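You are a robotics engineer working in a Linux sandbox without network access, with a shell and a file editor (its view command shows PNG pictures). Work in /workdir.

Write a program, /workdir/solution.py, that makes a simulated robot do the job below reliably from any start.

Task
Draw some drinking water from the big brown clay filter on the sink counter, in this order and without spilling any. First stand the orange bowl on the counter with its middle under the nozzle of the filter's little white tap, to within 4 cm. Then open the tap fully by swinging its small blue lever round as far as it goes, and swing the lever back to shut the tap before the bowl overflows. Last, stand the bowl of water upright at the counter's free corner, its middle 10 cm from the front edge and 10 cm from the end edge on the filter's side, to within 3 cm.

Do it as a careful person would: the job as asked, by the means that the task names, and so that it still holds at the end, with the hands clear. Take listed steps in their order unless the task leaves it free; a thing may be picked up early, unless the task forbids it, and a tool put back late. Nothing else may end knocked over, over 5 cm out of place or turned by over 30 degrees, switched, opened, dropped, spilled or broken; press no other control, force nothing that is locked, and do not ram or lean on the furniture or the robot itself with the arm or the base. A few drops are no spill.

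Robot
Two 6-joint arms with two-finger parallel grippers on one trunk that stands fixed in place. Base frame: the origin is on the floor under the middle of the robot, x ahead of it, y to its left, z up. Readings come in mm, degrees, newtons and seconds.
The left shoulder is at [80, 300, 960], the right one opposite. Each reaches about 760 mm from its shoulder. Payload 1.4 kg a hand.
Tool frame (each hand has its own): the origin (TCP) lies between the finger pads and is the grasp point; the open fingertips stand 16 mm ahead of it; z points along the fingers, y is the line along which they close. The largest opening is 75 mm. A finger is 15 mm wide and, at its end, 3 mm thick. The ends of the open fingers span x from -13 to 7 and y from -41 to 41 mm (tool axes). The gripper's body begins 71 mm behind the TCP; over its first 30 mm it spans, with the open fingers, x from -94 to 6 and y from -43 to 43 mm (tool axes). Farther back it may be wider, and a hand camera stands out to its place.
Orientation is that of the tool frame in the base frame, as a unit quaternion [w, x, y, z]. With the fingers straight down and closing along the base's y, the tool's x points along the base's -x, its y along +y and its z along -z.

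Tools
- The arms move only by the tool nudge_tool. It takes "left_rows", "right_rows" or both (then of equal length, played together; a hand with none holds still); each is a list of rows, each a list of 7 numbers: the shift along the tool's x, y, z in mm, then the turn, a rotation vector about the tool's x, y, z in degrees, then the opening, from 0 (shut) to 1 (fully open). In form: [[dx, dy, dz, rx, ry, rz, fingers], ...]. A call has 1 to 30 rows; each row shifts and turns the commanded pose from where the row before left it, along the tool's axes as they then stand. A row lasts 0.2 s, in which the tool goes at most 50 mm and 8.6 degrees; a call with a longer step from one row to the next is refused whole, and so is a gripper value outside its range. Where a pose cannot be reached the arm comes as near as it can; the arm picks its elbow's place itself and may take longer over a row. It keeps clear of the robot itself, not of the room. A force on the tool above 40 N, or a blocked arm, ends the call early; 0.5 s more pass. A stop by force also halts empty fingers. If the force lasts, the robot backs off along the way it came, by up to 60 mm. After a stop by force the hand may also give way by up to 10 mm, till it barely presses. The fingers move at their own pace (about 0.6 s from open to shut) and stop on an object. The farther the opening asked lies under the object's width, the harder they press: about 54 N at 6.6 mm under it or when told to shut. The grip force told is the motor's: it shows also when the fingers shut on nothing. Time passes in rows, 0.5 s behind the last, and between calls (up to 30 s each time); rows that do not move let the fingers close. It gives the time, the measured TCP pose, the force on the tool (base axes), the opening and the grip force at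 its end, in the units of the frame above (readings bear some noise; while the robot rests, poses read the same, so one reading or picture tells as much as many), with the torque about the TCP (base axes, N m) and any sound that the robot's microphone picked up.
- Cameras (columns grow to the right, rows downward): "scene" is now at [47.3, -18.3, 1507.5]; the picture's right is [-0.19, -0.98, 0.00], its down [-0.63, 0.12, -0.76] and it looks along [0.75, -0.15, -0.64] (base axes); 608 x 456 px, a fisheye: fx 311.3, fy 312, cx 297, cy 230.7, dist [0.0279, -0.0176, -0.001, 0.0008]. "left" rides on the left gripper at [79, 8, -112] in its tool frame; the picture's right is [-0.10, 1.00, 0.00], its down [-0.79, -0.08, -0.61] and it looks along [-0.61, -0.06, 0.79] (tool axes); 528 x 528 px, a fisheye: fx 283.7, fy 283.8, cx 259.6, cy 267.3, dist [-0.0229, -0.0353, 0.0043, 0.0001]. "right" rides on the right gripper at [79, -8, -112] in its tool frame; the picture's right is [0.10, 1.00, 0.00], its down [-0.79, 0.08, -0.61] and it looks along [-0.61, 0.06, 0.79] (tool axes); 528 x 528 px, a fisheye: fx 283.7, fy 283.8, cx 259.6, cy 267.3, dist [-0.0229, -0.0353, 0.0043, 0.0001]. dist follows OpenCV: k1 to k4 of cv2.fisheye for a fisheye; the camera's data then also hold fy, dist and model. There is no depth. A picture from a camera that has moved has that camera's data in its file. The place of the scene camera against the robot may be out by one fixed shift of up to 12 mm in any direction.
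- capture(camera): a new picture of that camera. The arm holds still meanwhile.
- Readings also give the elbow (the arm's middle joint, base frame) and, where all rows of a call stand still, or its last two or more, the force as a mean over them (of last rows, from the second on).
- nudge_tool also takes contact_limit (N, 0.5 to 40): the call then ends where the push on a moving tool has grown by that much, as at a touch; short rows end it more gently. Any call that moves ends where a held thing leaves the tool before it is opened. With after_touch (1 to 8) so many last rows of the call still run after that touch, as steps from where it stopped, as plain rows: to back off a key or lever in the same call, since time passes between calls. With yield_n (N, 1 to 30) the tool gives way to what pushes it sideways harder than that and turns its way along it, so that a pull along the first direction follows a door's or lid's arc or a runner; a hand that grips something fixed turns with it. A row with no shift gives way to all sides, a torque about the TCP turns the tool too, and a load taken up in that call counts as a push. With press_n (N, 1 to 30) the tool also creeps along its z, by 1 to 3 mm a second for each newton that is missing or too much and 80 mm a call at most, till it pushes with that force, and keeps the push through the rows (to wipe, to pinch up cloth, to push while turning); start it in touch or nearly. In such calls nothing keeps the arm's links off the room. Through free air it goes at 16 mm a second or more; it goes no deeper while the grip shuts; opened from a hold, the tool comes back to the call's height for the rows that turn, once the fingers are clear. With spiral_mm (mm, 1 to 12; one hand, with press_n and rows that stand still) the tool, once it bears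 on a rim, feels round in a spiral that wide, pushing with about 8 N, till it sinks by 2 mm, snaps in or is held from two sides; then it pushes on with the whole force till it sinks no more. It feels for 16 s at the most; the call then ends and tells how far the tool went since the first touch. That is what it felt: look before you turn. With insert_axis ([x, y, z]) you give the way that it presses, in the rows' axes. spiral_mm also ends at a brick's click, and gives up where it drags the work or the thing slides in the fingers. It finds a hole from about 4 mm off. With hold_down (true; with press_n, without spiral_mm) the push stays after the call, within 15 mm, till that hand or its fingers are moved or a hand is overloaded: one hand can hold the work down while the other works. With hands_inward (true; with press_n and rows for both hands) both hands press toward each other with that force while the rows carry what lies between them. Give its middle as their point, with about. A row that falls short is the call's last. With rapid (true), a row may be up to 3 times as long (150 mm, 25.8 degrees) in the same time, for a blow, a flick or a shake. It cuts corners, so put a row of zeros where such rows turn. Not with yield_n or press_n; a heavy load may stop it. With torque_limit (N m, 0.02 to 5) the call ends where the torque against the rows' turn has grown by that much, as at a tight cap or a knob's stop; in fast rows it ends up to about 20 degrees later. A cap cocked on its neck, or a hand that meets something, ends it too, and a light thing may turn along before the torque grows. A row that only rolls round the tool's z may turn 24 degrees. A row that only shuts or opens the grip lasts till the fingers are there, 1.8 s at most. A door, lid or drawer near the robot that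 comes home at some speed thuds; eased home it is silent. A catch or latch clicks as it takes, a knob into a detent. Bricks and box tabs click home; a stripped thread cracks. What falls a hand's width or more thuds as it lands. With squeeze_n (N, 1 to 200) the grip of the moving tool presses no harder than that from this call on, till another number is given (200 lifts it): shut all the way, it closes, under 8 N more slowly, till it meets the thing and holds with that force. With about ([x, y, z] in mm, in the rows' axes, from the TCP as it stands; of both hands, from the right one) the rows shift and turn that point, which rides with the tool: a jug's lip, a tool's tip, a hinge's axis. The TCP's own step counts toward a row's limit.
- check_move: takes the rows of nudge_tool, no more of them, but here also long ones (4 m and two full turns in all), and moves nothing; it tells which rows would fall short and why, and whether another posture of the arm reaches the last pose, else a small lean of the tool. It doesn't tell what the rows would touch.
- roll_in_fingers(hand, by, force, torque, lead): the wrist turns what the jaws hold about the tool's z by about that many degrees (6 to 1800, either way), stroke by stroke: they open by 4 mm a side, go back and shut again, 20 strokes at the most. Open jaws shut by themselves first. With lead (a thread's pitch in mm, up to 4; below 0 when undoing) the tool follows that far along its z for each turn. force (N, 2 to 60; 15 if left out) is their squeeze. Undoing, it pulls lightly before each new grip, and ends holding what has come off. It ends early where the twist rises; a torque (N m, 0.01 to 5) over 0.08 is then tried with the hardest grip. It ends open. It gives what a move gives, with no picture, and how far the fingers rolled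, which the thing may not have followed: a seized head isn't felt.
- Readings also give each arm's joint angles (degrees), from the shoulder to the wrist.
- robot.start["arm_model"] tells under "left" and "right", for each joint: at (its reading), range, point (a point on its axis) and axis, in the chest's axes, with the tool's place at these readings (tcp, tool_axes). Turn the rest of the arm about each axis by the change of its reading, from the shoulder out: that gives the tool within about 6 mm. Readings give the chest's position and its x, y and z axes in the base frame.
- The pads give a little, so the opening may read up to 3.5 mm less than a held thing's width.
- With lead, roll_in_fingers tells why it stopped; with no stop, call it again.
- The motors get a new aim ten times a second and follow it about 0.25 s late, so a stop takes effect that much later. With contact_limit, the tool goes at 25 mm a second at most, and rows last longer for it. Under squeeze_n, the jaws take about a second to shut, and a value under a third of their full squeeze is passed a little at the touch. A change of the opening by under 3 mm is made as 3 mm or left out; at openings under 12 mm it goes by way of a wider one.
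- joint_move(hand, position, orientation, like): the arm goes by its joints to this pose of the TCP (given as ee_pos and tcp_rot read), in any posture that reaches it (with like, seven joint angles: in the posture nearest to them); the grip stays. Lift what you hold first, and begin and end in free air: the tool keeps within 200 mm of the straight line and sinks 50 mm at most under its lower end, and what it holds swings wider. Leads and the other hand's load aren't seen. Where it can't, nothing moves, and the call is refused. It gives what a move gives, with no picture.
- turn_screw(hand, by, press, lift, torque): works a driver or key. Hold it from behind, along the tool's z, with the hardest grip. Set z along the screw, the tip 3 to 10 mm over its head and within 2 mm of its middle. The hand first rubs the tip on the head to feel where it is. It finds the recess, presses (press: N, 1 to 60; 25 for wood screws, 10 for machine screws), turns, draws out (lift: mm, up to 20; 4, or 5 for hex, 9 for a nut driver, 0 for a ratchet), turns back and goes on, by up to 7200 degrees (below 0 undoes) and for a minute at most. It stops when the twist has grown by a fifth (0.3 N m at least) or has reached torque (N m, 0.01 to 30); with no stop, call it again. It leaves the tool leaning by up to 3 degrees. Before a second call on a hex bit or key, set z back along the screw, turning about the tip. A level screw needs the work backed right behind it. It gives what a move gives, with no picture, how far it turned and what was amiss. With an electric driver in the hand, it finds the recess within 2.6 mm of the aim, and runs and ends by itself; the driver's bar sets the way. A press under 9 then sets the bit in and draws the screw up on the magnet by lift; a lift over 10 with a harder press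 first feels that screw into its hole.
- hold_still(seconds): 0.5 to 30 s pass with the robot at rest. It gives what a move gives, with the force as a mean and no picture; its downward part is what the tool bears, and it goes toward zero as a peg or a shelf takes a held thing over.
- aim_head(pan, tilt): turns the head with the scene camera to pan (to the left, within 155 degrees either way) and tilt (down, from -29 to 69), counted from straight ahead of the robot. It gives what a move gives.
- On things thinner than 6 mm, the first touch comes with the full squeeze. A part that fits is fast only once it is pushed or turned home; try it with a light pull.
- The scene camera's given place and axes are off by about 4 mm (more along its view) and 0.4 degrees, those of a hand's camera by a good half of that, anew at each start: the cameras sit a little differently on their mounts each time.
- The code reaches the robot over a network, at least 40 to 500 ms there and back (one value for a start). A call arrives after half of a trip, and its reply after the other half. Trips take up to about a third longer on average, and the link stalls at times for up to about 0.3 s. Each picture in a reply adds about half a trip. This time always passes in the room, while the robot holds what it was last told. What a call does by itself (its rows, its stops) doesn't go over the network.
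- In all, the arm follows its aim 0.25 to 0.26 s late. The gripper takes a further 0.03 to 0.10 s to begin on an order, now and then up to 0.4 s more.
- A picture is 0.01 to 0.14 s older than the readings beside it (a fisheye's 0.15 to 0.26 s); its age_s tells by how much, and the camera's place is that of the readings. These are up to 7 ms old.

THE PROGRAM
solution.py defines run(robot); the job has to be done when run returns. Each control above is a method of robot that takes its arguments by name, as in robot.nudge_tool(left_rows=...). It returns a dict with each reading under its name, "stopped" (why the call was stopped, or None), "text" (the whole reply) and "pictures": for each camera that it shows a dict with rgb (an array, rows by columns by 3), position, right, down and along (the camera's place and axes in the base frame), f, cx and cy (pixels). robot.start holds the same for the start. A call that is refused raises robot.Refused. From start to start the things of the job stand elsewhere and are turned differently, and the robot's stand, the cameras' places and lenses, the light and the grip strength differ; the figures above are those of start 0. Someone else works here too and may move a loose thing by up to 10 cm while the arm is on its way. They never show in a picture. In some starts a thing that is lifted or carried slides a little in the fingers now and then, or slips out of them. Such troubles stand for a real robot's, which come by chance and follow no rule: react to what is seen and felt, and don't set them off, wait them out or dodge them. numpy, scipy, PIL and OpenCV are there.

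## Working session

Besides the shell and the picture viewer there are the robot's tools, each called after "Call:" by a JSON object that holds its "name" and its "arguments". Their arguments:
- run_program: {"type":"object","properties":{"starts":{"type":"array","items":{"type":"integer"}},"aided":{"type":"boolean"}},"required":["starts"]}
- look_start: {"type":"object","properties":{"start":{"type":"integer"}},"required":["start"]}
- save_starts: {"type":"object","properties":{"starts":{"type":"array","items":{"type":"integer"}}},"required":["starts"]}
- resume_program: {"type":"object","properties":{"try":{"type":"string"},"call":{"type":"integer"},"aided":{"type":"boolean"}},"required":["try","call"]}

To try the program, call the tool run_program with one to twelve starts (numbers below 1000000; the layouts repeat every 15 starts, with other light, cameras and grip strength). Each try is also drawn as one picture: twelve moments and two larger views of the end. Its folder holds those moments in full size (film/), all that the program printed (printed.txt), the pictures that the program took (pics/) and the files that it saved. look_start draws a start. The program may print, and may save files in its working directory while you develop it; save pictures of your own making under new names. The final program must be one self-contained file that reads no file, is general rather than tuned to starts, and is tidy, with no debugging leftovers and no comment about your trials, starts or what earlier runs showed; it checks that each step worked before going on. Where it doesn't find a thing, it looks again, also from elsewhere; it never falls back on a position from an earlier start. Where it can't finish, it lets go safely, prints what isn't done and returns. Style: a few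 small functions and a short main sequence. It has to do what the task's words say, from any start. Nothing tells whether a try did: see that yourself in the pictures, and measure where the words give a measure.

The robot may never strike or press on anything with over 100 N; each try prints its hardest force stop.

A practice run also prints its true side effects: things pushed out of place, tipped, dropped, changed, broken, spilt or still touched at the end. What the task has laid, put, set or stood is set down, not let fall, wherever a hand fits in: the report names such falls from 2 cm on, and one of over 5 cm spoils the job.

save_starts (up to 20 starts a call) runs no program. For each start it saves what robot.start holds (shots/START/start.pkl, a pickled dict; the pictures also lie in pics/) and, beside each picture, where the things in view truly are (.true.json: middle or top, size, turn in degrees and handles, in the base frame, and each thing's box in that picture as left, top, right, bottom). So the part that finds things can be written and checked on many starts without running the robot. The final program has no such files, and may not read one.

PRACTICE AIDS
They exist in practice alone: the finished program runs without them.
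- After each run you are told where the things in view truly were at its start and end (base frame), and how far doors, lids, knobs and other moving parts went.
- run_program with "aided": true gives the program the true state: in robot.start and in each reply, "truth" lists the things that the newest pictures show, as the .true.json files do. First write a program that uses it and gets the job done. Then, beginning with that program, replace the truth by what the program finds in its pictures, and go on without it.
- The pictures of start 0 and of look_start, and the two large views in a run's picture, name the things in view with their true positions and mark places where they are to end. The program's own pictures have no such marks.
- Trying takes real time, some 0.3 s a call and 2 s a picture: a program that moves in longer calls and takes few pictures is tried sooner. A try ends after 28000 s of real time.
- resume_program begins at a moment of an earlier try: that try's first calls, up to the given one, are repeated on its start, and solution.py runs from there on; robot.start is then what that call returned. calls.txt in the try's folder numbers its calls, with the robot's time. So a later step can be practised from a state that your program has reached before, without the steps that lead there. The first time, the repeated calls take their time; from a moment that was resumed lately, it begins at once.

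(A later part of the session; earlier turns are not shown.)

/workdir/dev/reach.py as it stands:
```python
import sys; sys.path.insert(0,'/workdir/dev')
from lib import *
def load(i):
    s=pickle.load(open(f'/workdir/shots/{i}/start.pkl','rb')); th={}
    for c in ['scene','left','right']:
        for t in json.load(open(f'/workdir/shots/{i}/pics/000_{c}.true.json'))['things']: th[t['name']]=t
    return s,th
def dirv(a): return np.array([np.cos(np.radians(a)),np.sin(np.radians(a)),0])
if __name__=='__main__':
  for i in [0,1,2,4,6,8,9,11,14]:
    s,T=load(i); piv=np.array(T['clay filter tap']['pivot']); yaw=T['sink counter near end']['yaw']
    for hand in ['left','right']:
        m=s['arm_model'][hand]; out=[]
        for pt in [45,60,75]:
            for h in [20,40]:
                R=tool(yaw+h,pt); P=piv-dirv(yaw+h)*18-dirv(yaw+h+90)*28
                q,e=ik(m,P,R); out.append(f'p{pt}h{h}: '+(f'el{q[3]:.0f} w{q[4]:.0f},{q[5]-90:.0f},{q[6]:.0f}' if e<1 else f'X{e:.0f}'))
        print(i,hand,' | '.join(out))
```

```bash
cd /workdir && cat src/1_head.py src/2_see.py
```

```text
"""Draws water from the clay filter into the orange bowl and stands the bowl at the counter's free corner.

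Each step is done by the arm that reaches it best. The head camera gives the layout, and the hand's camera guides
every contact, since the arm's readings are only roughly true. Lengths are in mm, angles in degrees, forces in N.
"""
from collections import namedtuple

import cv2
import numpy as np
from scipy.optimize import least_squares
from scipy.spatial.transform import Rotation

COUNTER_Z, SLAB, BEVEL = 870, 25, 4
RIM_Z, RIM_RADIUS, WALL_LEAN = COUNTER_Z + 56, 65, 20
LEVER_Z, LEVER_TAIL, LEVER_END, LEVER_SIDE, LEVER_OPEN = COUNTER_Z + 156, 6.5, 34.5, 6, 80

TIP_AHEAD, HALF_OPEN = 16, 37.5
LEFT, RIGHT = 1, -1
SHOULDER, WRIST, PARK = np.array([80, 300, 960]), np.array([-42, 0, -167]), np.array([330, 345, 1060])
JOINTS = [0, 1, 3, 4, 5, 6]
PLAY = np.array([0.1, 0, 0.45, 0.4, 0.18, 0.25])  # by how much friction keeps each joint behind its aim
PLAY_BY_REACH = np.array([0, 0.08, 0, 0, 0, 0])  # the shoulder's grows with the weight that it bears
BLOCKED = 25  # a force that friction alone does not show
HEAD_VIEWS = [(5, 48), (-10, 40), (20, 55), (-30, 48), (40, 45)]
WORKPLACE = 1000  # what lies farther off is no part of the job
LIFT = 17  # the bowl is carried this low, so that a slip does no harm
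SEEN_SHUT, SEEN_OPEN = 4, 68  # the lever's angles that count as its stops in a picture
FILL_TIME = 12  # seconds from opening the tap to shutting it

PROBES = 60
UP = np.array([0.0, 0.0, 1.0])
RING = np.array([[np.cos(a), np.sin(a), 0] for a in np.linspace(0, 2 * np.pi, 48, endpoint=False)])

Site = namedtuple("Site", "tap corner yaw")  # the lever's pivot, the free corner, the heading into the counter


class Failed(Exception):
    """A step that could not be done."""


# ---------------------------------------------------------------- geometry

def toward(heading):
    return np.array([np.cos(np.radians(heading)), np.sin(np.radians(heading)), 0.0])


def heading_of(vector):
    return np.degrees(np.arctan2(vector[1], vector[0]))


def turn(vector):
    return Rotation.from_rotvec(vector, degrees=True).as_matrix()


def hand_axes(heading, pitch, lean=0):
    """Tool axes with the fingers pitched up from straight down toward the heading, leaning about it."""
    return Rotation.from_euler("ZXY", [heading, -lean, -pitch], degrees=True).as_matrix() @ np.diag([-1, 1, -1])


def at_height(point, z):
    return np.array([point[0], point[1], z], float)


def gap(a, b):
    """Distance in plan."""
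    return np.hypot(a[0] - b[0], a[1] - b[1])


def fisheye(pic, angle):
    """The fisheye's factor between a ray's angle and its distance from the picture's middle."""
    return 1 + sum(k * angle ** (2 * i + 2) for i, k in enumerate(pic["dist"]))


def project(pic, points):
    x, y, z = np.moveaxis((points - pic["position"]) @ np.array([pic["right"], pic["down"], pic["along"]]).T, -1, 0)
    off = np.hypot(x, y) + 1e-9
    angle = np.minimum(np.arctan2(off, z), 1.5)
    scale = angle * fisheye(pic, angle) / off
    return np.stack([pic["cx"] + pic["f"] * scale * x, pic["cy"] + pic["fy"] * scale * y], -1)


def rays(pic, pixels):
    x, y = (pixels[:, 0] - pic["cx"]) / pic["f"], (pixels[:, 1] - pic["cy"]) / pic["fy"]
    angle = off = np.hypot(x, y) + 1e-9
    for _ in range(8):
        angle = np.minimum(off / fisheye(pic, angle), 1.5)
    scale = np.sin(angle) / off
    return np.c_[x * scale, y * scale, np.cos(angle)] @ np.array([pic["right"], pic["down"], pic["along"]])


def on_level(pic, pixels, z):
    way = rays(pic, pixels)
    return pic["position"] + way * ((z - pic["position"][2]) / np.minimum(way[:, 2:], -1e-3))


# ---------------------------------------------------------------- seeing

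def colours(pic):
    return np.moveaxis(pic["rgb"].astype(np.float32), -1, 0)


def sample(image, pixels):
    return cv2.remap(image, pixels.astype(np.float32), None, cv2.INTER_LINEAR, borderMode=cv2.BORDER_REPLICATE)


def blobs(mask, least):
    """The pixels of each patch of the mask, largest first."""
    _, labels, stats, _ = cv2.connectedComponentsWithStats(mask.astype(np.uint8))
    area = stats[:, cv2.CC_STAT_AREA]
    return [np.argwhere(labels == k)[:, ::-1] for k in np.argsort(-area) if k and area[k] >= least]


def blue_blobs(pic, least):
    r, g, b = colours(pic)
    return blobs((b - r > 0.38 * b) & (b - g > 0.15 * b) & (b - r > 18), least)


def silhouette(pic, points):
    """The order of those points that make the outline of a convex shape."""
    order = cv2.convexHull(project(pic, points).astype(np.float32), returnPoints=False)[:, 0]
    return np.r_[order, order[0]]


def nearest_edges(pic, points, order, image, reach, in_front):
    """Probes round an outline: the weights that place them, their normals, and where the image falls off there."""
    flat = project(pic, points)
    sides = np.diff(flat[order], axis=0)
    outward = np.sign(cv2.contourArea(flat[order].astype(np.float32), oriented=True)) * np.array([1, -1])
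    length = np.r_[0, np.cumsum(np.linalg.norm(sides, axis=1))]
    side, part = np.divmod(np.interp(np.arange(PROBES) * length[-1] / PROBES, length, range(len(order))), 1)
    side, own = side.astype(int), np.eye(len(points))
    weights = own[order[side]] * (1 - part[:, None]) + own[order[side + 1]] * part[:, None]
    normals = sides[side][:, ::-1] * outward / np.linalg.norm(sides[side], axis=1, keepdims=True)
    steps = np.arange(-reach - 1, reach + 1.1, 0.25)
    profile = sample(image, (weights @ flat)[:, None] + steps[:, None] * normals[:, None])
    fall = profile[:, :-8] - profile[:, 8:]
    edges = weights @ flat + steps[4:-4][fall.argmax(1), None] * normals
    clear = fall.max(1) > max(8, 0.15 * np.percentile(fall.max(1), 80))
    for outline in in_front:
        clear &= [cv2.pointPolygonTest(outline, probe.tolist(), True) < -1 for probe in weights @ flat]
    return weights[clear], normals[clear], edges[clear]


def fit_outlines(pic, parts, start, spread, reaches):
    """Fits x so that each part (points(x), their order, image) lies on its image's edges; gives x and the match."""
    x = np.array(start, float)
    for reach in reaches:
        found, in_front = [], []
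        for points, order, image in parts:
            found.append((points, *nearest_edges(pic, points(x), order(points(x)), image, reach, in_front)))
            in_front.append(project(pic, points(x)).astype(np.float32))

        def misfit(x):
            return np.concatenate([((project(pic, weights @ points(x)) - edges) * normals).sum(1)
                                   for points, weights, normals, edges in found])

        weight = 1 / np.sqrt(1 + (misfit(x) * 2.5 / reach) ** 2)
        for _ in range(3):
            x = least_squares(lambda x: np.r_[weight * misfit(x), (x - start) / spread], x, max_nfev=4).x
            weight = 1 / np.sqrt(1 + (misfit(x) * 5 / reach) ** 2)
    return x, np.sum(np.abs(misfit(x)) < 1.2) / (PROBES * len(parts))


def in_line(points):
    return np.arange(len(points))


def in_loop(points):
    return np.r_[in_line(points), 0]


def rough_rim(pic, pixels):
    """The rim's middle from the width of the bowl's patch and from its top, which is the rim's far side."""
    way = rays(pic, pixels)
    ahead = toward(heading_of(way.mean(0)))
    way = way / (way @ ahead)[:, None]
    aside = way @ np.cross(UP, ahead)
    half = np.ptp(np.arctan(aside)) / 2
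    distance, ahead = RIM_RADIUS / np.sin(half), toward(heading_of(ahead) + np.degrees(np.arctan(aside.min()) + half))
    top = way[np.abs(aside) < 0.3 * half, 2].max(initial=-3)
    return pic["position"] + distance * ahead + (distance + RIM_RADIUS) * top * UP


def orange_blobs(pic):
    r, g, b = colours(pic)
    return blobs((r - b > 60) & (r > 1.4 * b) & (g < 0.8 * r) & (g > 0.2 * r), 300)[:3]


def rim_from_hand(pic):
    """The middle of the bowl's rim in a picture from near by, or None."""
    r, _, b = colours(pic)
    rim = [(lambda x: x[:3] + RIM_RADIUS * RING @ turn([*x[3:], 0]).T, in_loop, r - 0.25 * b)]
    for pixels in orange_blobs(pic):
        x, match = fit_outlines(pic, rim, [*rough_rim(pic, pixels), 0, 0], [50, 50, 50, 6, 6], (28, 16, 8, 4, 3))
        if match > 0.7 and abs(x[2] - RIM_Z) < 70:
            return x[:3]
    return None


def rim_from_head(pic):
    """The middle of the standing bowl's rim, from its far side, which is the clearer one from afar; or None."""
    r, _, b = colours(pic)
    for pixels in orange_blobs(pic):
        middle = on_level(pic, pixels, RIM_Z - 3).mean(0)
        arc = RIM_RADIUS * RING[:33] @ turn((heading_of(middle - pic["position"]) - 120) * UP).T
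        x, match = fit_outlines(pic, [(lambda x: at_height(x, RIM_Z) + arc, in_line, r - b)], middle[:2], 50,
                                (12, 8, 4, 2))
        if match > 0.55 and np.hypot(*x) < WORKPLACE:
            return at_height(x, RIM_Z)
    return None


def tap_parts(pic, yaw):
    """The near side of the tap's body and its lever, for x: the pivot, a small turn of the whole, the lever's angle."""
    r, _, b = colours(pic)
    box = np.array([[u, v, z] for u in (-LEVER_TAIL, LEVER_END) for v in (-LEVER_SIDE, LEVER_SIDE) for z in (-5, 5)])
    box = np.concatenate([box - np.sign(box) * bevel for bevel in 1.2 * (1 - np.eye(3))])

    def lever(x):
        return x[:3] + box @ (turn(x[3:6]) @ turn((yaw + 180 + x[6]) * UP)).T

    def body(x):
        arc = 8 * RING[:25:2] @ turn((heading_of(pic["position"] - x[:3]) - 90) * UP).T
        return x[:3] + np.r_[arc - 43 * UP, arc[::-1] - 5 * UP] @ turn(x[3:6]).T

    return [(body, in_loop, np.minimum(r, b)),
            (lever, lambda points: silhouette(pic, points), 200 * (b - r) / (b + r + 60))]


def fit_tap(pic, yaw, guesses, spread, reach):
    """The tap as a hand's camera sees it (x of tap_parts), within reach of the guess that fits best; or None."""
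    parts, patches = tap_parts(pic, yaw), [rays(pic, pixels).mean(0) for pixels in blue_blobs(pic, 60)]
    best, best_match = None, 0.42
    for guess in guesses if patches else []:
        way = parts[1][0](guess).mean(0) - pic["position"]
        shift = min((patch * np.linalg.norm(way) - way for patch in patches), key=np.linalg.norm)
        x, match = fit_outlines(pic, parts, guess + np.r_[shift, 0, 0, 0, 0], np.r_[30, 30, 30, spread], (12, 8, 5, 3, 2))
        if match > best_match and np.linalg.norm(x[:3] - guess[:3]) < reach:
            best, best_match = x, match
    return best


def find_lever(pic):
    """In a head picture: the pivot of the shut lever and the heading from it to the filter, or None."""
    r, g, b = colours(pic)
    clay = ((r > 1.25 * g + 2) & (r > 1.1 * b) & (r < 150)).astype(np.float32)
    for pixels in blue_blobs(pic, 15):
        blue = (b - r)[pixels[:, 1], pixels[:, 0]]
        points = on_level(pic, pixels[blue > 0.45 * blue.max()], LEVER_Z + 1)
        middle = points.mean(0)
        axes = np.linalg.svd(points - middle, full_matrices=False)[2]
        length, width = np.ptp((points - middle) @ axes[:2].T, axis=0)
        if not (25 < length < 70 and width < 0.7 * length and np.hypot(*middle[:2]) < WORKPLACE):
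            continue
        for way in (axes[0], -axes[0]):
            if sample(clay, project(pic, (middle + 120 * way + 40 * RING)[None])).mean() > 0.7:
                return middle + way * (LEVER_END - LEVER_TAIL) / 2, heading_of(way)
    return None


def edge_steps(pic, image, origin, outward, along):
    """Distances outward from the origin, and by how much the image rises across a line on the counter there."""
    distances = np.arange(80.0, 400.0, 2.0)
    strips = sample(image, project(pic, origin + distances[:, None, None] * outward + along))
    return distances[2:-2], np.median(strips[4:] + strips[3:-1] - strips[1:-3] - strips[:-4], axis=1) / 2


def find_site(pic):
    """The tap and the counter's free corner in a head picture, or None."""
    lever = find_lever(pic)
    if lever is None:
        return None
    tap, heading = lever
    r, g, b = colours(pic)
    dark, beige = -np.log(g + 25), (r - b) / (r + g + b + 40)
    foot, span = at_height(tap, COUNTER_Z), np.linspace(-150, 100, 60)[:, None]

    def edges(yaw):
        return (edge_steps(pic, dark, foot, toward(yaw + 180), span * toward(yaw + 90)),
                edge_steps(pic, beige, foot, toward(yaw - 90), span * toward(yaw)))

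    yaw = max(heading + np.arange(-20, 20.1, 0.5), key=lambda yaw: np.prod([rise.max() for _, rise in edges(yaw)]))
    (distances, darker), (_, beiger) = edges(yaw)
    if darker.max() < 0.3 or beiger.max() < 0.015:
        return None
    first = np.argmax(darker > 0.6 * darker.max())
    front, end = distances[first + darker[first:first + 5].argmax()] + BEVEL, distances[beiger.argmax()]
    beyond = (pic["position"] - foot) @ toward(yaw - 90) - end  # from there the slab's own side is seen too
    end -= SLAB * max(beyond, 0) / (pic["position"][2] - COUNTER_Z)
    return Site(tap, foot + front * toward(yaw + 180) + end * toward(yaw - 90), yaw)
```

```bash
cd /workdir && cat src/3_arm.py src/4_job.py; cat mk.sh; cat dev/hooks.py
```

```text
# ---------------------------------------------------------------- moving

class Arm:
    """One arm, moved in straight lines with the play of its joints allowed for."""

    def __init__(self, robot, side):
        self.robot, self.side, self.name = robot, side, "left" if side == LEFT else "right"
        self.state, self.opening, self.lag, self.lead = robot.start, 1.0, np.zeros(6), np.zeros(6)

    def reading(self, name):
        return np.array(self.state[f"{self.name}_{name}"], float)

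    @property
    def position(self):
        return self.reading("ee_pos")

    @property
    def axes(self):
        return Rotation.from_quat(np.roll(self.reading("tcp_rot"), -1)).as_matrix()

    def picture(self):
        return self.robot.capture(camera=self.name)["pictures"][self.name]

    def nudge(self, rows):
        self.state = self.robot.nudge_tool(**{f"{self.name}_rows": rows})

    def stretch(self, point, axes):
        """How far the wrist is from the shoulder at this pose."""
        return np.linalg.norm(point + axes @ WRIST - SHOULDER * [1, self.side, 1])

    def jacobian(self, angles):
        """The tool's shift and turn for one degree at each joint."""
        model = {key: np.array(value) for key, value in self.robot.start["arm_model"][self.name].items()}
        axes, shift, lines = np.eye(3), np.zeros(3), []
        for axis, point, change in zip(model["axis"][JOINTS], model["point"][JOINTS], angles - model["at"][JOINTS]):
            lines.append((axes @ axis, axes @ point + shift))
            axes, shift = axes @ turn(axis * change), shift + axes @ (point - turn(axis * change) @ point)
        tcp = axes @ model["tcp"] + shift
        return np.array([np.r_[np.radians(np.cross(axis, tcp - point)), axis] for axis, point in lines]).T

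    def lead_for(self, step, angles):
        """The joints' turns for a step, and how far the command must then lead the tool to overcome their friction."""
        jacobian = self.jacobian(angles)
        turns = np.linalg.lstsq(jacobian, step, rcond=1e-2)[0]
        play = PLAY + PLAY_BY_REACH * np.abs(jacobian[2])
        self.lag = np.clip(self.lag + 5 * turns, -play, play)
        return turns, jacobian @ self.lag

    def stroke(self, points, axes, speed):
        """One pass through the points; tells whether it ran to its end and left the hand free."""
        position, now, angles, rows = self.position, self.axes, self.reading("joint angles")[JOINTS], []
        for point in points:
            move = np.r_[point - position, Rotation.from_matrix(axes @ now.T).as_rotvec(degrees=True)]
            count = 1 + int(max(np.linalg.norm(move[:3]) / (0.2 * speed), np.linalg.norm(move[3:]) / 4.5))
            for _ in range(count):
                turns, lead = self.lead_for(move / count, angles)
                step = (move / count + lead - self.lead).reshape(2, 3) @ turn(self.lead[3:]) @ now
                rows.append([*step.ravel().tolist(), self.opening])
                now, angles, self.lead = turn(move[3:] / count) @ now, angles + turns, lead
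            position = point
        for first in range(0, len(rows), 30):
            self.nudge(rows[first:first + 30])
            if self.state["stopped"] or np.linalg.norm(self.reading("ft_force")) > BLOCKED:
                return False
        return True

    def go(self, point, axes, speed=120, within=10):
        """Goes to the pose, correcting by the readings; tells whether it got there."""
        for _ in range(4):
            if not self.stroke([point], axes, speed):
                return False
            if np.linalg.norm(self.position - point) < within:
                return True
        return np.linalg.norm(self.position - point) < within + 4

    def park(self):
        """Takes the hand up and back to where it hides nothing from the head."""
        place = PARK * [1, self.side, 1]
        if self.position[2] < RIM_Z + 30:
            self.go(at_height(self.position, RIM_Z + 60), self.axes, within=25)
        if np.linalg.norm(self.position - place) > 30:
            self.go(place, hand_axes(0, 50), within=30)

    def grip(self, opening):
        self.opening = opening
        self.nudge([[0, 0, 0, 0, 0, 0, opening]])

    def wait_till(self, time):
        if time - self.state["t"] > 0.5:
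            self.state = self.robot.hold_still(seconds=float(time - self.state["t"]))

    def holds(self):
        return self.opening == 0 and self.reading("opening") > 1.0


def park(arms):
    for arm in arms:
        arm.park()


def handiest(arms, poses):
    """The arm that has to stretch least for its poses(arm); the other one makes way."""
    best = min(arms, key=lambda arm: max(arm.stretch(*pose) for pose in poses(arm)))
    park(arm for arm in arms if arm is not best)
    return best


class Head:
    """The head camera, which looks about when a thing is not in its view."""

    def __init__(self, robot):
        self.robot, self.aim = robot, None

    def find(self, finder, views=HEAD_VIEWS):
        for view in views:
            if view != self.aim:
                self.aim = view
                self.robot.aim_head(pan=view[0], tilt=view[1])
            found = finder(self.robot.capture(camera="scene")["pictures"]["scene"])
            if found is not None:
                return found
        return None


# ---------------------------------------------------------------- the bowl

def rim_grip(arm, site, rim, up=0, back=0):
    """The pose that pinches the bowl's wall to the hand's left of its middle, or a pose above and behind that one."""
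    heading = site.yaw + (35 if arm.side == LEFT else 80)
    return rim + 60 * toward(heading + 90) - back * toward(heading) + (up - 10) * UP, hand_axes(heading, 56, WALL_LEAN)


def take_bowl(arm, site, rim):
    """Closes in on the rim, looking anew at each stop, and pinches it; gives where it was if it is then held."""
    near = False
    for _ in range(6):
        arm.opening = 0.55
        if not arm.go(*rim_grip(arm, site, rim, *((55, 15) if near else (90, 70))), within=5 if near else 15):
            break
        seen = rim_from_hand(arm.picture())
        if seen is None:
            break
        rim, moved = seen, np.linalg.norm(seen - rim)
        if near and moved < 12:
            if arm.go(*rim_grip(arm, site, rim, 28), 60, 2.5) and arm.go(*rim_grip(arm, site, rim), 40, 2.5):
                arm.grip(0)
            break
        near = moved < 45
    return rim if arm.holds() else None


def carry_bowl(arm, shift):
    """Lifts the bowl just off the counter and moves it by the shift, as far as the hold on it lasts."""
    start, axes = arm.position, arm.axes
    for place in np.linspace(start, start + shift, 2 + int(np.linalg.norm(shift) / 50)):
        if not (arm.go(place + LIFT * UP, axes, 45, 4) and arm.holds()):
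            return
    arm.go(place + 4 * UP, axes, 25, 4)


def leave_bowl(arm):
    """Lowers a held bowl till the counter bears it, opens the fingers, lifts them off the rim and draws back."""
    place, axes = arm.position, arm.axes
    for _ in range(6):
        height = arm.position[2]
        if not (arm.holds() and arm.stroke([at_height(place, height - 9)], axes, 25)) or height - arm.position[2] < 4:
            break
    arm.grip(0.55)
    above, axes = arm.position + 42 * UP, arm.axes
    if not any(arm.go(above, axes, 50, 6) for _ in range(2)):
        raise Failed("the hand does not come free of the bowl")
    arm.go(above - 85 * axes[:, 2], axes, within=20)


def find_bowl(arms, head):
    rim = head.find(rim_from_head, HEAD_VIEWS[:1])
    if rim is None:
        park(arms)
        rim = head.find(rim_from_head)
    if rim is None:
        raise Failed("the bowl is not to be seen")
    return rim


def move_bowl(arms, head, site, rim, goal):
    """One try at taking the bowl to the goal; it ends with the bowl on the counter and the hand clear."""
    arm = handiest(arms, lambda arm: [rim_grip(arm, site, place) for place in (rim, goal)])
    try:
        taken = take_bowl(arm, site, rim)
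        if taken is not None:
            held = head.find(rim_from_head, HEAD_VIEWS[:1])
            if held is None:
                held = rim if gap(rim, taken) < 30 else taken
            carry_bowl(arm, at_height(goal - held, 0))
    finally:
        leave_bowl(arm)


def place_bowl(arms, head, site, goal, within, short):
    """Stands the bowl at the goal, aiming so much short of it; takes it up again till the head sees it there."""
    tries, rim = 7, find_bowl(arms, head)
    while gap(rim, goal) > within:
        if not tries:
            raise Failed("the bowl could not be brought to its place")
        move_bowl(arms, head, site, rim, at_height(goal, RIM_Z) - short * toward(site.yaw))
        tries, rim = tries - 1, find_bowl(arms, head)


# ---------------------------------------------------------------- the tap

class Lever:
    """Works the tap's lever with an open hand as a fork: its left finger opens, its right finger shuts.

    A fingertip's place is told from the pivot: so far out toward the hand, and so far to the right.
    The arm gives way sideways, so a swing aims well beyond the stop. Leaning on the lever like that,
    the finger then slides slowly out to its end, where it has the most leverage, and comes clear.
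    """

    SLANT, CLEAR = 30, 47
    OPENING = [(23, 0), (22, 18), (17, 38), (17, 55), (19, 55), (22, 55), (26, 55), (31, 55), (CLEAR, 45), (CLEAR, -30)]
    SHUTTING = [(6, 12), (14, -4), (21, -24), (22, -42), (25, -42), (29, -42), (34, -42), (CLEAR, -30), (CLEAR, 45)]

    def __init__(self, arms, site):
        self.yaw, self.axes = site.yaw, hand_axes(site.yaw + self.SLANT, 90)
        self.tap, self.angle, self.picture = np.r_[site.tap, 0, 0, 0], 0, None
        poses = [(self.tcp(*tip, finger), self.axes)
                 for path, finger in ((self.OPENING, LEFT), (self.SHUTTING, RIGHT)) for tip in path]
        self.arm = handiest(arms, lambda arm: poses)

    def tcp(self, out, right, finger=LEFT):
        return self.tap[:3] - self.axes @ [0, right + finger * HALF_OPEN, out + TIP_AHEAD] - 3 * UP

    def around(self, out):
        """The hand's place for having the lever midway between the fingers."""
        return self.tcp(out, 0.4 * LEVER_END * np.sin(np.radians(self.angle - self.SLANT)) - HALF_OPEN)

    def look(self, angles, spread, reach):
        """Fits the tap anew near where it was, from these guesses of the lever's angle; tells whether it is seen."""
        self.picture = self.arm.picture()
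        fit = fit_tap(self.picture, self.yaw, [np.r_[self.tap, angle] for angle in angles], spread, reach)
        if fit is not None:
            self.tap, self.angle = fit[:6], fit[6]
        return fit is not None

    def approach(self):
        """Brings the hand up to the shut lever; tells whether it is there, with the bowl seen under the nozzle."""
        self.arm.opening, under = 1.0, False
        for out, up, within, reach in ((105, 30, 15, 80), (60, 0, 5, 35), (self.OPENING[0][0], 0, 3, 20)):
            if not (self.arm.go(self.around(out) + up * UP, self.axes, 100, within)
                    and self.look([0], [2, 2, 2, 0.1], reach)):
                return False
            rim = rim_from_hand(self.picture)
            if rim is not None:
                under = gap(rim, self.tap) < 38
        return under

    def swing(self, path, finger):
        """Swings the lever along the path and looks at it; tells whether it is seen."""
        if self.arm.go(self.around(path[0][0]), self.axes, 60, 3):
            self.arm.stroke([self.tcp(*tip, finger) for tip in path], self.axes, 55)
            self.angle = LEVER_OPEN
        self.back_off(self.CLEAR)
        for right in (None, -38, -20):
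            if right:
                self.arm.go(self.tcp(55, right), self.axes, within=6)
            if self.look([0, LEVER_OPEN / 2, LEVER_OPEN], [0.2, 0.2, 0.2, 30], 15):
                return True
        return False

    def back_off(self, out):
        """Draws the fingers straight back if they are nearer to the pivot than that."""
        ahead = (self.arm.position - self.tcp(out, 0)) @ self.axes[:, 2]
        if ahead > 6:
            self.arm.go(self.arm.position - ahead * self.axes[:, 2], self.axes)


def open_tap(lever):
    """Swings the lever to its stop and lets the water run."""
    for _ in range(4):
        if lever.angle < SEEN_SHUT:
            end = lever.arm.state["t"] + FILL_TIME
        if lever.swing(lever.OPENING, LEFT) and lever.angle > SEEN_OPEN:
            return lever.arm.wait_till(end)
        if lever.angle >= SEEN_SHUT and lever.arm.state["t"] > end:
            break
    raise Failed("the lever is not seen at its stop")


def shut_tap(lever):
    """Swings the lever back till it is seen shut, and takes the hand away."""
    for _ in range(5):
        if lever.angle >= SEEN_SHUT:
            lever.swing(lever.SHUTTING, RIGHT)
    lever.back_off(110)
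    if lever.angle >= SEEN_SHUT:
        raise Failed("the lever is not seen shut")


# ---------------------------------------------------------------- the job

def bowl_under_tap(arms, head):
    """Stands the bowl under the nozzle and brings a hand to the lever; gives the site and the lever."""
    for _ in range(3):
        park(arms)
        site = head.find(find_site)
        if site is None:
            raise Failed("the tap and the counter's corner are not to be seen")
        place_bowl(arms, head, site, site.tap, within=32, short=28)
        lever = Lever(arms, site)
        if lever.approach():
            return site, lever
        lever.back_off(110)
    raise Failed("the hand does not find the tap with the bowl under it")


def draw_water(lever):
    try:
        open_tap(lever)
    finally:
        shut_tap(lever)


def run(robot):
    arms, head = [Arm(robot, LEFT), Arm(robot, RIGHT)], Head(robot)
    to_do = ["stand the bowl under the tap", "open and shut the tap", "stand the bowl at the corner"]
    try:
        site, lever = bowl_under_tap(arms, head)
        to_do.pop(0)
        draw_water(lever)
        to_do.pop(0)
        place_bowl(arms, head, site, site.corner + 100 * (toward(site.yaw) + toward(site.yaw + 90)), within=16, short=5)
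    except (Failed, robot.Refused) as trouble:
        print(f"Not done: {', '.join(to_do)} ({trouble}).")
    park(arms)
#!/bin/sh
cd /workdir; cat src/1_head.py src/2_see.py src/3_arm.py src/4_job.py "$@" > solution.py; python3 -m py_compile solution.py && wc -l solution.py


# ======== DEV HOOKS
import pickle, sys
np.set_printoptions(precision=1, suppress=True, linewidth=170)
_S = dict(n=0, t=0, truth={}, match=[], calls=[], log=[])
def _note(r):
    _S['t'] = r.get('t', _S['t'])
    for t in r.get('truth', []) or []: _S['truth'][t['name']] = t
def _wrap(obj, name, after):
    f = getattr(obj, name) if not isinstance(obj, dict) else obj[name]
    def g(*a, **k):
        out = f(*a, **k); after(out, *a, **k); return out
    if isinstance(obj, dict): obj[name] = g
    else: setattr(obj, name, g)
def _p(*a): _S['log'].append(' '.join(map(str, ('%6.1f' % _S['t'], *a))))
def _stroke(ok, arm, points, axes, speed):
    _note(arm.state)
    _p(' stroke', arm.name[0], np.array(points[-1]), 'err', arm.position - points[-1], 'rot %.1f' % np.linalg.norm(Rotation.from_matrix(axes @ arm.axes.T).as_rotvec(degrees=True)),
       'F', arm.reading('ft_force'), 'open', arm.reading('opening'), 'elbow %.0f' % arm.reading('joint angles')[3], '' if ok else 'STOPPED ' + str(arm.state['stopped']),
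       [l for l in arm.state['text'].split('\n') if 'sound' in l or 'reach' in l] or '')
_wrap(Arm, 'stroke', _stroke)
_wrap(Arm, 'go', lambda ok, *a, **k: ok or _p(' GO FAILED'))
_wrap(Arm, 'grip', lambda o, arm, op: _p('grip', op, arm.reading('opening'), arm.reading('finger_force')))
G = globals()
_wrap(G, 'fit_outlines', lambda o, *a: _S['match'].append((o[0].round(1).tolist(), round(float(o[1]), 2))))
def _m():
    m, _S['match'] = _S['match'], []; return m
def _b():
    t = _S['truth'].get('bowl'); return t and (t['centre'], t['tilt'])
for _k in ('head', 'hand'):
    _wrap(G, 'rim_from_' + _k, lambda o, pic, _k=_k: _p('RIM', _k, _m(), 'NONE' if o is None else '', 'true', _b(), 'snap', _S['n']))
_wrap(G, 'fit_tap', lambda o, *a: _p('TAP', o, [(x[6], m) for x, m in _m()], 'true', _S['truth'].get('clay filter tap', {}).get('now'), 'snap', _S['n']))
_wrap(G, 'find_site', lambda o, *a: _p('SITE', o, 'true', _S['truth'].get('clay filter tap', {}).get('pivot')))
for _n in ('take_bowl', 'carry_bowl', 'leave_bowl', 'place_bowl', 'open_tap', 'shut_tap'):
    _wrap(G, _n, lambda o, *a, _n=_n, **k: _p('==', _n, o))
class _Robot:
    def __init__(s, r): s._r = r
    def __getattr__(s, n): return getattr(s._r, n)
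    def capture(s, camera):
        r = s._r.capture(camera=camera); _note(r); _S['n'] += 1
        pickle.dump({'reply': dict(r), 'cam': camera, 'tag': ''}, open('snap%02d.pkl' % _S['n'], 'wb')); return r
    def nudge_tool(s, **k):
        r = s._r.nudge_tool(**k); _S['calls'].append((k, {a: b for a, b in r.items() if a != 'pictures'})); return r
_run = run
def run(robot):
    try:
        _note(robot.start); _run(_Robot(robot))
        r = _Robot(robot); r.capture('scene'); _p('END', _b())
    finally:
        open('log.txt', 'w').write('\n'.join(_S['log']) + '\n')
        pickle.dump(({a: b for a, b in robot.start.items() if a != 'pictures'}, _S['calls']), open('calls.pkl', 'wb'))
```

```bash
cd /workdir && ls runs/014_start102; cat runs/014_start102/printed.txt; cat runs/014_start102/log.txt | cut -c1-220; cat dev/score.py
```

```text
calls.pkl
calls.txt
film
film.png
log.txt
pics
printed.txt
snap01.pkl
snap02.pkl
snap03.pkl
snap04.pkl
snap05.pkl
snap06.pkl
snap07.pkl
snap08.pkl
snap09.pkl
snap10.pkl
snap11.pkl
snap12.pkl
snap13.pkl
snap14.pkl
snap15.pkl
snap16.pkl
snap17.pkl
snap18.pkl
snap19.pkl
solution.py
   1.6  stroke l [398.8 303.  986. ] err [-1.1  0.  -1.7] rot 0.2 F [-5.   0.1 -2.9] open 75.0 elbow 74  
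   4.7  stroke l [ 330  345 1060] err [ 0.  -0.5  1.1] rot 0.5 F [-1.3  1.   0.8] open 75.0 elbow 121  
   6.3  stroke r [ 395.4 -297.9  986. ] err [-1.5  0.6 -2.5] rot 0.7 F [-0.5 -0.8 -2.1] open 75.0 elbow 73  
   9.2  stroke r [ 330 -345 1060] err [0.7 1.2 2.2] rot 1.0 F [ 2.9 -0.2  3.9] open 75.0 elbow 121  
   9.2 SITE Site(tap=array([ 636.1, -160.2, 1027. ]), corner=array([ 344.1, -122.8,  870. ]), yaw=np.float64(-45.30181683266056)) true [625.0, -151.0, 1025.0]
   9.2 RIM head [([621.4, -9.9], 1.0)]  true ([614.0, -2.0, 898.0], 0) snap 2
  14.7  stroke r [ 529.7   -0.4 1006. ] err [-1.6 -3.3 -3.4] rot 0.8 F [-6.2 -5.  -2.3] open 40.9 elbow 87  
  14.7 RIM hand [([613.7, -12.1, 905.3, -1.0, 2.7], 1.0)]  true ([614.0, -2.0, 898.0], 0) snap 3
  16.1  stroke r [567.3  28.7 950.3] err [-0.2  1.2  1.9] rot 0.2 F [-5.2 -4.8  0.6] open 40.9 elbow 78  
  16.1 RIM hand [([614.5, -8.1, 909.0, -0.8, 2.6], 1.0)]  true ([614.0, -2.0, 898.0], 0) snap 4
  17.4  stroke r [580.4  41.2 927. ] err [-0.4  0.1 -0.9] rot 0.4 F [-5.3 -5.3 -1.1] open 40.9 elbow 74  
  18.8  stroke r [580.4  41.2 899. ] err [2.1 0.9 0. ] rot 0.3 F [1.2 0.7 1.4] open 40.9 elbow 77  
  18.8 grip 0 6.5 59.3
  18.8 == take_bowl [614.5  -8.1 909. ]
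  18.8 RIM head [([1474.2, 990.6], 0.62), ([620.8, -9.4], 0.47)] NONE true ([610.0, -1.0, 900.0], 3) snap 5
  20.8  stroke r [584.   42.3 917.8] err [ -4.4  -2.8 -12.6] rot 1.9 F [ 2.4  1.5 -4.5] open 6.5 elbow 75  
  21.7  stroke r [584.   42.3 917.8] err [1.7 2.2 6.4] rot 0.9 F [ 1.1  0.2 -2.9] open 6.3 elbow 74  
  22.5  stroke r [584.   42.3 917.8] err [-0.4  0.4  3.2] rot 0.1 F [4.4 2.9 0.7] open 6.3 elbow 74  
  24.0  stroke r [582.3  -1.2 917.8] err [-3.   1.2 -3.7] rot 0.5 F [ 6.9  5.5 -1.3] open 6.3 elbow 86  
  24.8  stroke r [582.3  -1.2 917.8] err [ 0.3 -0.7  0.8] rot 0.2 F [-0.1  1.2 -3.5] open 6.3 elbow 86  
  26.4  stroke r [580.7 -44.6 917.8] err [ 1.3  0.1 -0.4] rot 0.4 F [ 4.8  3.5 -0.9] open 6.3 elbow 94  
  27.9  stroke r [579.  -88.1 917.8] err [-1.8  0.7 -0.1] rot 0.1 F [ 4.4  3.  -1.4] open 6.3 elbow 101  
  29.1  stroke r [579.  -88.1 904.8] err [1.5 0.9 0. ] rot 0.2 F [-0.3 -0.3  1.5] open 6.3 elbow 102  
  29.1 == carry_bowl None
  30.0  stroke r [580.5 -87.2 895.8] err [ 0.5 -1.1  2.5] rot 0.3 F [0.9 0.1 2.6] open 6.3 elbow 103  
  31.0  stroke r [580.5 -87.2 889.3] err [4.  1.8 8.7] rot 1.6 F [0.1 0.2 2. ] open 6.3 elbow 103  
  31.0 grip 0.55 41.2 0.1
  33.5  stroke r [584.5 -85.  937.4] err [-0.9 -0.1 -4.1] rot 0.6 F [-1.  -0.3 -2.2] open 41.2 elbow 99  
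  34.9  stroke r [ 515.6 -111.9  979.2] err [ 0.1 -1.1  6.3] rot 0.7 F [5.5 2.1 1.2] open 41.2 elbow 114  
  34.9 == leave_bowl None
  34.9 RIM head [([1471.6, 993.9], 0.65)] NONE true ([613.0, -130.0, 898.0], 0) snap 6
  38.1  stroke r [ 330 -345 1060] err [ 2.8  0.9 -2.5] rot 0.6 F [ 1.3  0.6 -0.6] open 41.2 elbow 121  
  38.1 RIM head [([621.8, -140.4], 0.95)]  true ([613.0, -130.0, 898.0], 0) snap 7
  38.1 == place_bowl None
  41.8  stroke r [ 521.2 -121.6 1054. ] err [-4.7 -1.9 -2.5] rot 0.8 F [-5.7 -4.5 -0.3] open 75.0 elbow 120  
  41.8 TAP [ 629.5 -151.4 1002.5    0.3    0.3   -0.4   -0. ] [(-0.0, 0.64)] true 0.0 snap 8
  41.8 RIM hand [([603.6, -125.1, 903.2, -0.8, -1.2], 0.57)] NONE true ([613.0, -130.0, 898.0], 0) snap 8
  43.3  stroke r [ 558.1 -124.7  999.5] err [-0.4  2.9  1.4] rot 0.4 F [-3.6 -1.6  1.5] open 75.0 elbow 117  
  43.3 TAP [ 637.5 -152.6 1004.8    1.2    0.2   -0.7   -0. ] [(-0.0, 0.74)] true 0.0 snap 9
  43.3 RIM hand [([612.4, -125.9, 905.9, 1.0, 2.2], 0.95)]  true ([613.0, -130.0, 898.0], 0) snap 9
  44.7  stroke r [ 601.7 -135.7 1001.8] err [ 0.1 -0.3  0.1] rot 0.2 F [-5.4 -2.3  0.5] open 75.0 elbow 108  
  44.7 TAP [ 638.6 -149.9 1005.2    1.1    2.3   -1.9   -0. ] [(-0.0, 0.69)] true 0.0 snap 10
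  44.7 RIM hand [([620.0, -125.3, 906.0, 1.1, 2.4], 1.0)]  true ([613.0, -130.0, 898.0], 0) snap 10
  45.6  stroke r [ 602.8 -133.  1002.2] err [ 0.6 -0.1 -0.4] rot 0.0 F [-5.7 -2.8  1.4] open 75.0 elbow 107  
  51.0  stroke r [ 575.8 -140.5 1002.2] err [-0.5  0.5  0.6] rot 0.5 F [-1.7 -2.7 -0.6] open 75.0 elbow 115  
  51.0 TAP [ 639.1 -149.3 1004.5    1.1    2.3   -1.8   82.8] [(6.8, 0.26), (53.4, 0.37), (82.8, 0.6)] true 80.0 snap 11
  51.0 == open_tap None
  58.9  stroke r [ 615.  -154.1 1001.5] err [ 0.1 -0.7 -0.9] rot 0.4 F [-5.7 -2.4  0.8] open 75.0 elbow 107  
  63.9  stroke r [ 576.4 -139.9 1001.5] err [-0.8  0.8  0.1] rot 0.9 F [ 4.4  2.8 -0.3] open 75.0 elbow 115  
  63.9 TAP [ 637.6 -151.2 1004.3    1.1    2.3   -1.8    0.3] [(0.3, 0.67), (31.6, 0.29), (81.7, 0.28)] true -0.0 snap 12
  65.3  stroke r [ 514.8 -122.5 1001.6] err [-1.1  0.2  3.1] rot 1.0 F [ 4.6  2.8 -1.9] open 75.0 elbow 126  
  65.3 == shut_tap None
  65.3 RIM head [([1466.3, 999.2], 0.8), ([623.2, -138.8], 0.8)]  true ([613.0, -130.0, 898.0], 0) snap 13
  68.6  stroke r [ 531.5 -129.3 1006. ] err [ 1.1 -0.1 -3.7] rot 0.5 F [-3.8 -0.9 -1. ] open 40.9 elbow 104  
  68.6 RIM hand [([610.9, -138.3, 902.0, 0.0, 3.8], 0.92)]  true ([613.0, -130.0, 898.0], 0) snap 14
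  69.9  stroke r [564.4 -97.5 947. ] err [-0.5 -1.9  0.1] rot 0.3 F [-4.6 -1.9  0.3] open 40.9 elbow 102  
  69.9 RIM hand [([613.8, -133.9, 905.3, -0.1, 3.4], 1.0)]  true ([613.0, -130.0, 898.0], 0) snap 15
  71.1  stroke r [579.6 -84.5 923.3] err [ 0.1  0.3 -0.6] rot 0.3 F [-5.9 -4.1  0.5] open 40.9 elbow 99  
  72.5  stroke r [579.6 -84.5 895.3] err [1.  0.6 0.6] rot 0.3 F [-0.6 -0.7  1.6] open 40.9 elbow 101  
  72.5 grip 0 6.1 58.9
  72.5 == take_bowl [ 613.8 -133.9  905.3]
  72.5 RIM head [([1460.9, 1002.5], 0.82)] NONE true ([608.0, -129.0, 900.0], 3) snap 16
  74.5  stroke r [583.  -84.1 915.2] err [ -6.9  -2.  -15.3] rot 2.5 F [-0.9 -1.2 -4.9] open 6.1 elbow 100  
  75.5  stroke r [583.  -84.1 915.2] err [-4.  -1.2 -5.8] rot 1.6 F [-2.4 -0.6 -4.2] open 6.1 elbow 99  
  76.2  stroke r [583.  -84.1 915.2] err [-0.9  1.1  0.9] rot 0.3 F [ 2.7  0.6 -3.5] open 6.1 elbow 99  
  78.0  stroke r [535.9 -77.8 915.2] err [ 0.1 -0.2 -2.9] rot 0.2 F [ 7.7  3.7 -2.5] open 6.1 elbow 111  
  79.7  stroke r [488.9 -71.6 915.2] err [ 1.4 -1.6 -2.6] rot 0.3 F [ 4.   1.9 -3.1] open 6.1 elbow 121  
  81.6  stroke r [441.8 -65.3 915.2] err [1.3 1.8 0.4] rot 0.7 F [ 6.2  3.9 -3.6] open 6.1 elbow 129  
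  82.8  stroke r [441.8 -65.3 902.2] err [-1.1 -0.3 -1.2] rot 0.4 F [-0.4  0.2  0.1] open 6.1 elbow 130  
  82.8 == carry_bowl None
  83.7  stroke r [440.7 -65.6 892. ] err [4.7 3.1 8.4] rot 1.7 F [-0.7  0.6  3.3] open 6.1 elbow 131  
  83.7 grip 0.55 41.1 0.0
  86.2  stroke r [447.3 -61.  945.7] err [1.1 2.  3.3] rot 0.9 F [-1.2 -2.1 -3.6] open 41.1 elbow 126  
  87.7  stroke r [378.2 -88.7 986.7] err [ 0.6 -1.6  2.7] rot 0.9 F [4.6 3.9 1.2] open 41.1 elbow 135  
  87.7 == leave_bowl None
  87.7 RIM head [([1490.3, 975.2], 0.87), ([475.1, -112.2], 0.55)] NONE true ([470.0, -103.0, 898.0], 0) snap 17
  90.8  stroke r [ 330 -345 1060] err [ 0.9  0.5 -0.7] rot 0.8 F [-1.2  1.6 -3.6] open 41.1 elbow 121  
  90.8 RIM head [([475.1, -112.9], 1.0)]  true ([470.0, -103.0, 898.0], 0) snap 18
  90.8 == place_bowl None
  90.8 END ([470.0, -103.0, 898.0], 0)
import sys,glob,re,os,pickle,numpy as np
sys.path.insert(0,'/workdir/dev')
from reach import load,dirv
np.set_printoptions(precision=0,suppress=True)
for d in sorted(sum([glob.glob(g) for g in sys.argv[1:]],[]),key=lambda d:(d[:9],int(d.split('start')[1]))):
    n=int(d.split('start')[1]); s,T=load(n%15); piv=np.array(T['clay filter tap']['pivot']); yaw=T['sink counter near end']['yaw']
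    goal=piv-129*dirv(yaw)-75*dirv(yaw+90); L=open(d+'/log.txt').read().split('\n')
    tr=lambda l: np.array(eval(l.split('true')[-1].split('snap')[0])[0]) if 'true None' not in l else np.full(3,np.nan)
    k=[i for i,l in enumerate(L) if '== open_tap' in l]
    under=[l for l in L[:k[0]] if 'RIM' in l][-1] if k else None
    end=[l for l in L if ' END ' in l]; e=eval(end[0].split('END')[1]) if end else None
    uv=lambda v:np.array([v@dirv(yaw),v@dirv(yaw+90)])
    taps=[(re.findall(r'(-?[\d.]+) *\] \[',l) or ['None'])[0]+'/'+l.split('true')[1].split()[0] for l in L if 'TAP' in l][3:]
    arms=''.join(L[i-2].split('stroke ')[1][0] if 'stroke' in L[i-2] else '?' for i,l in enumerate(L) if '== take_bowl' in l)
    print(d[5:],'L%d'%(n%15),'under',under and uv(tr(under)-piv),'end',e and uv(e[0]-goal),'takes',arms,'fails',sum('== take_bowl None' in l for l in L),'gofail',sum('GO FAILED' in l for l in L),'stop',sum('STOPPED' in l for l in L),'reach',sum('reach' in l for l in L),'lever',taps,'minelbow',min(int(x) for x in re.findall(r'elbow (\d+)','\n'.join(L))),'held',[float(l.split()[3]) for l in L if 'grip 0 ' in l])
```

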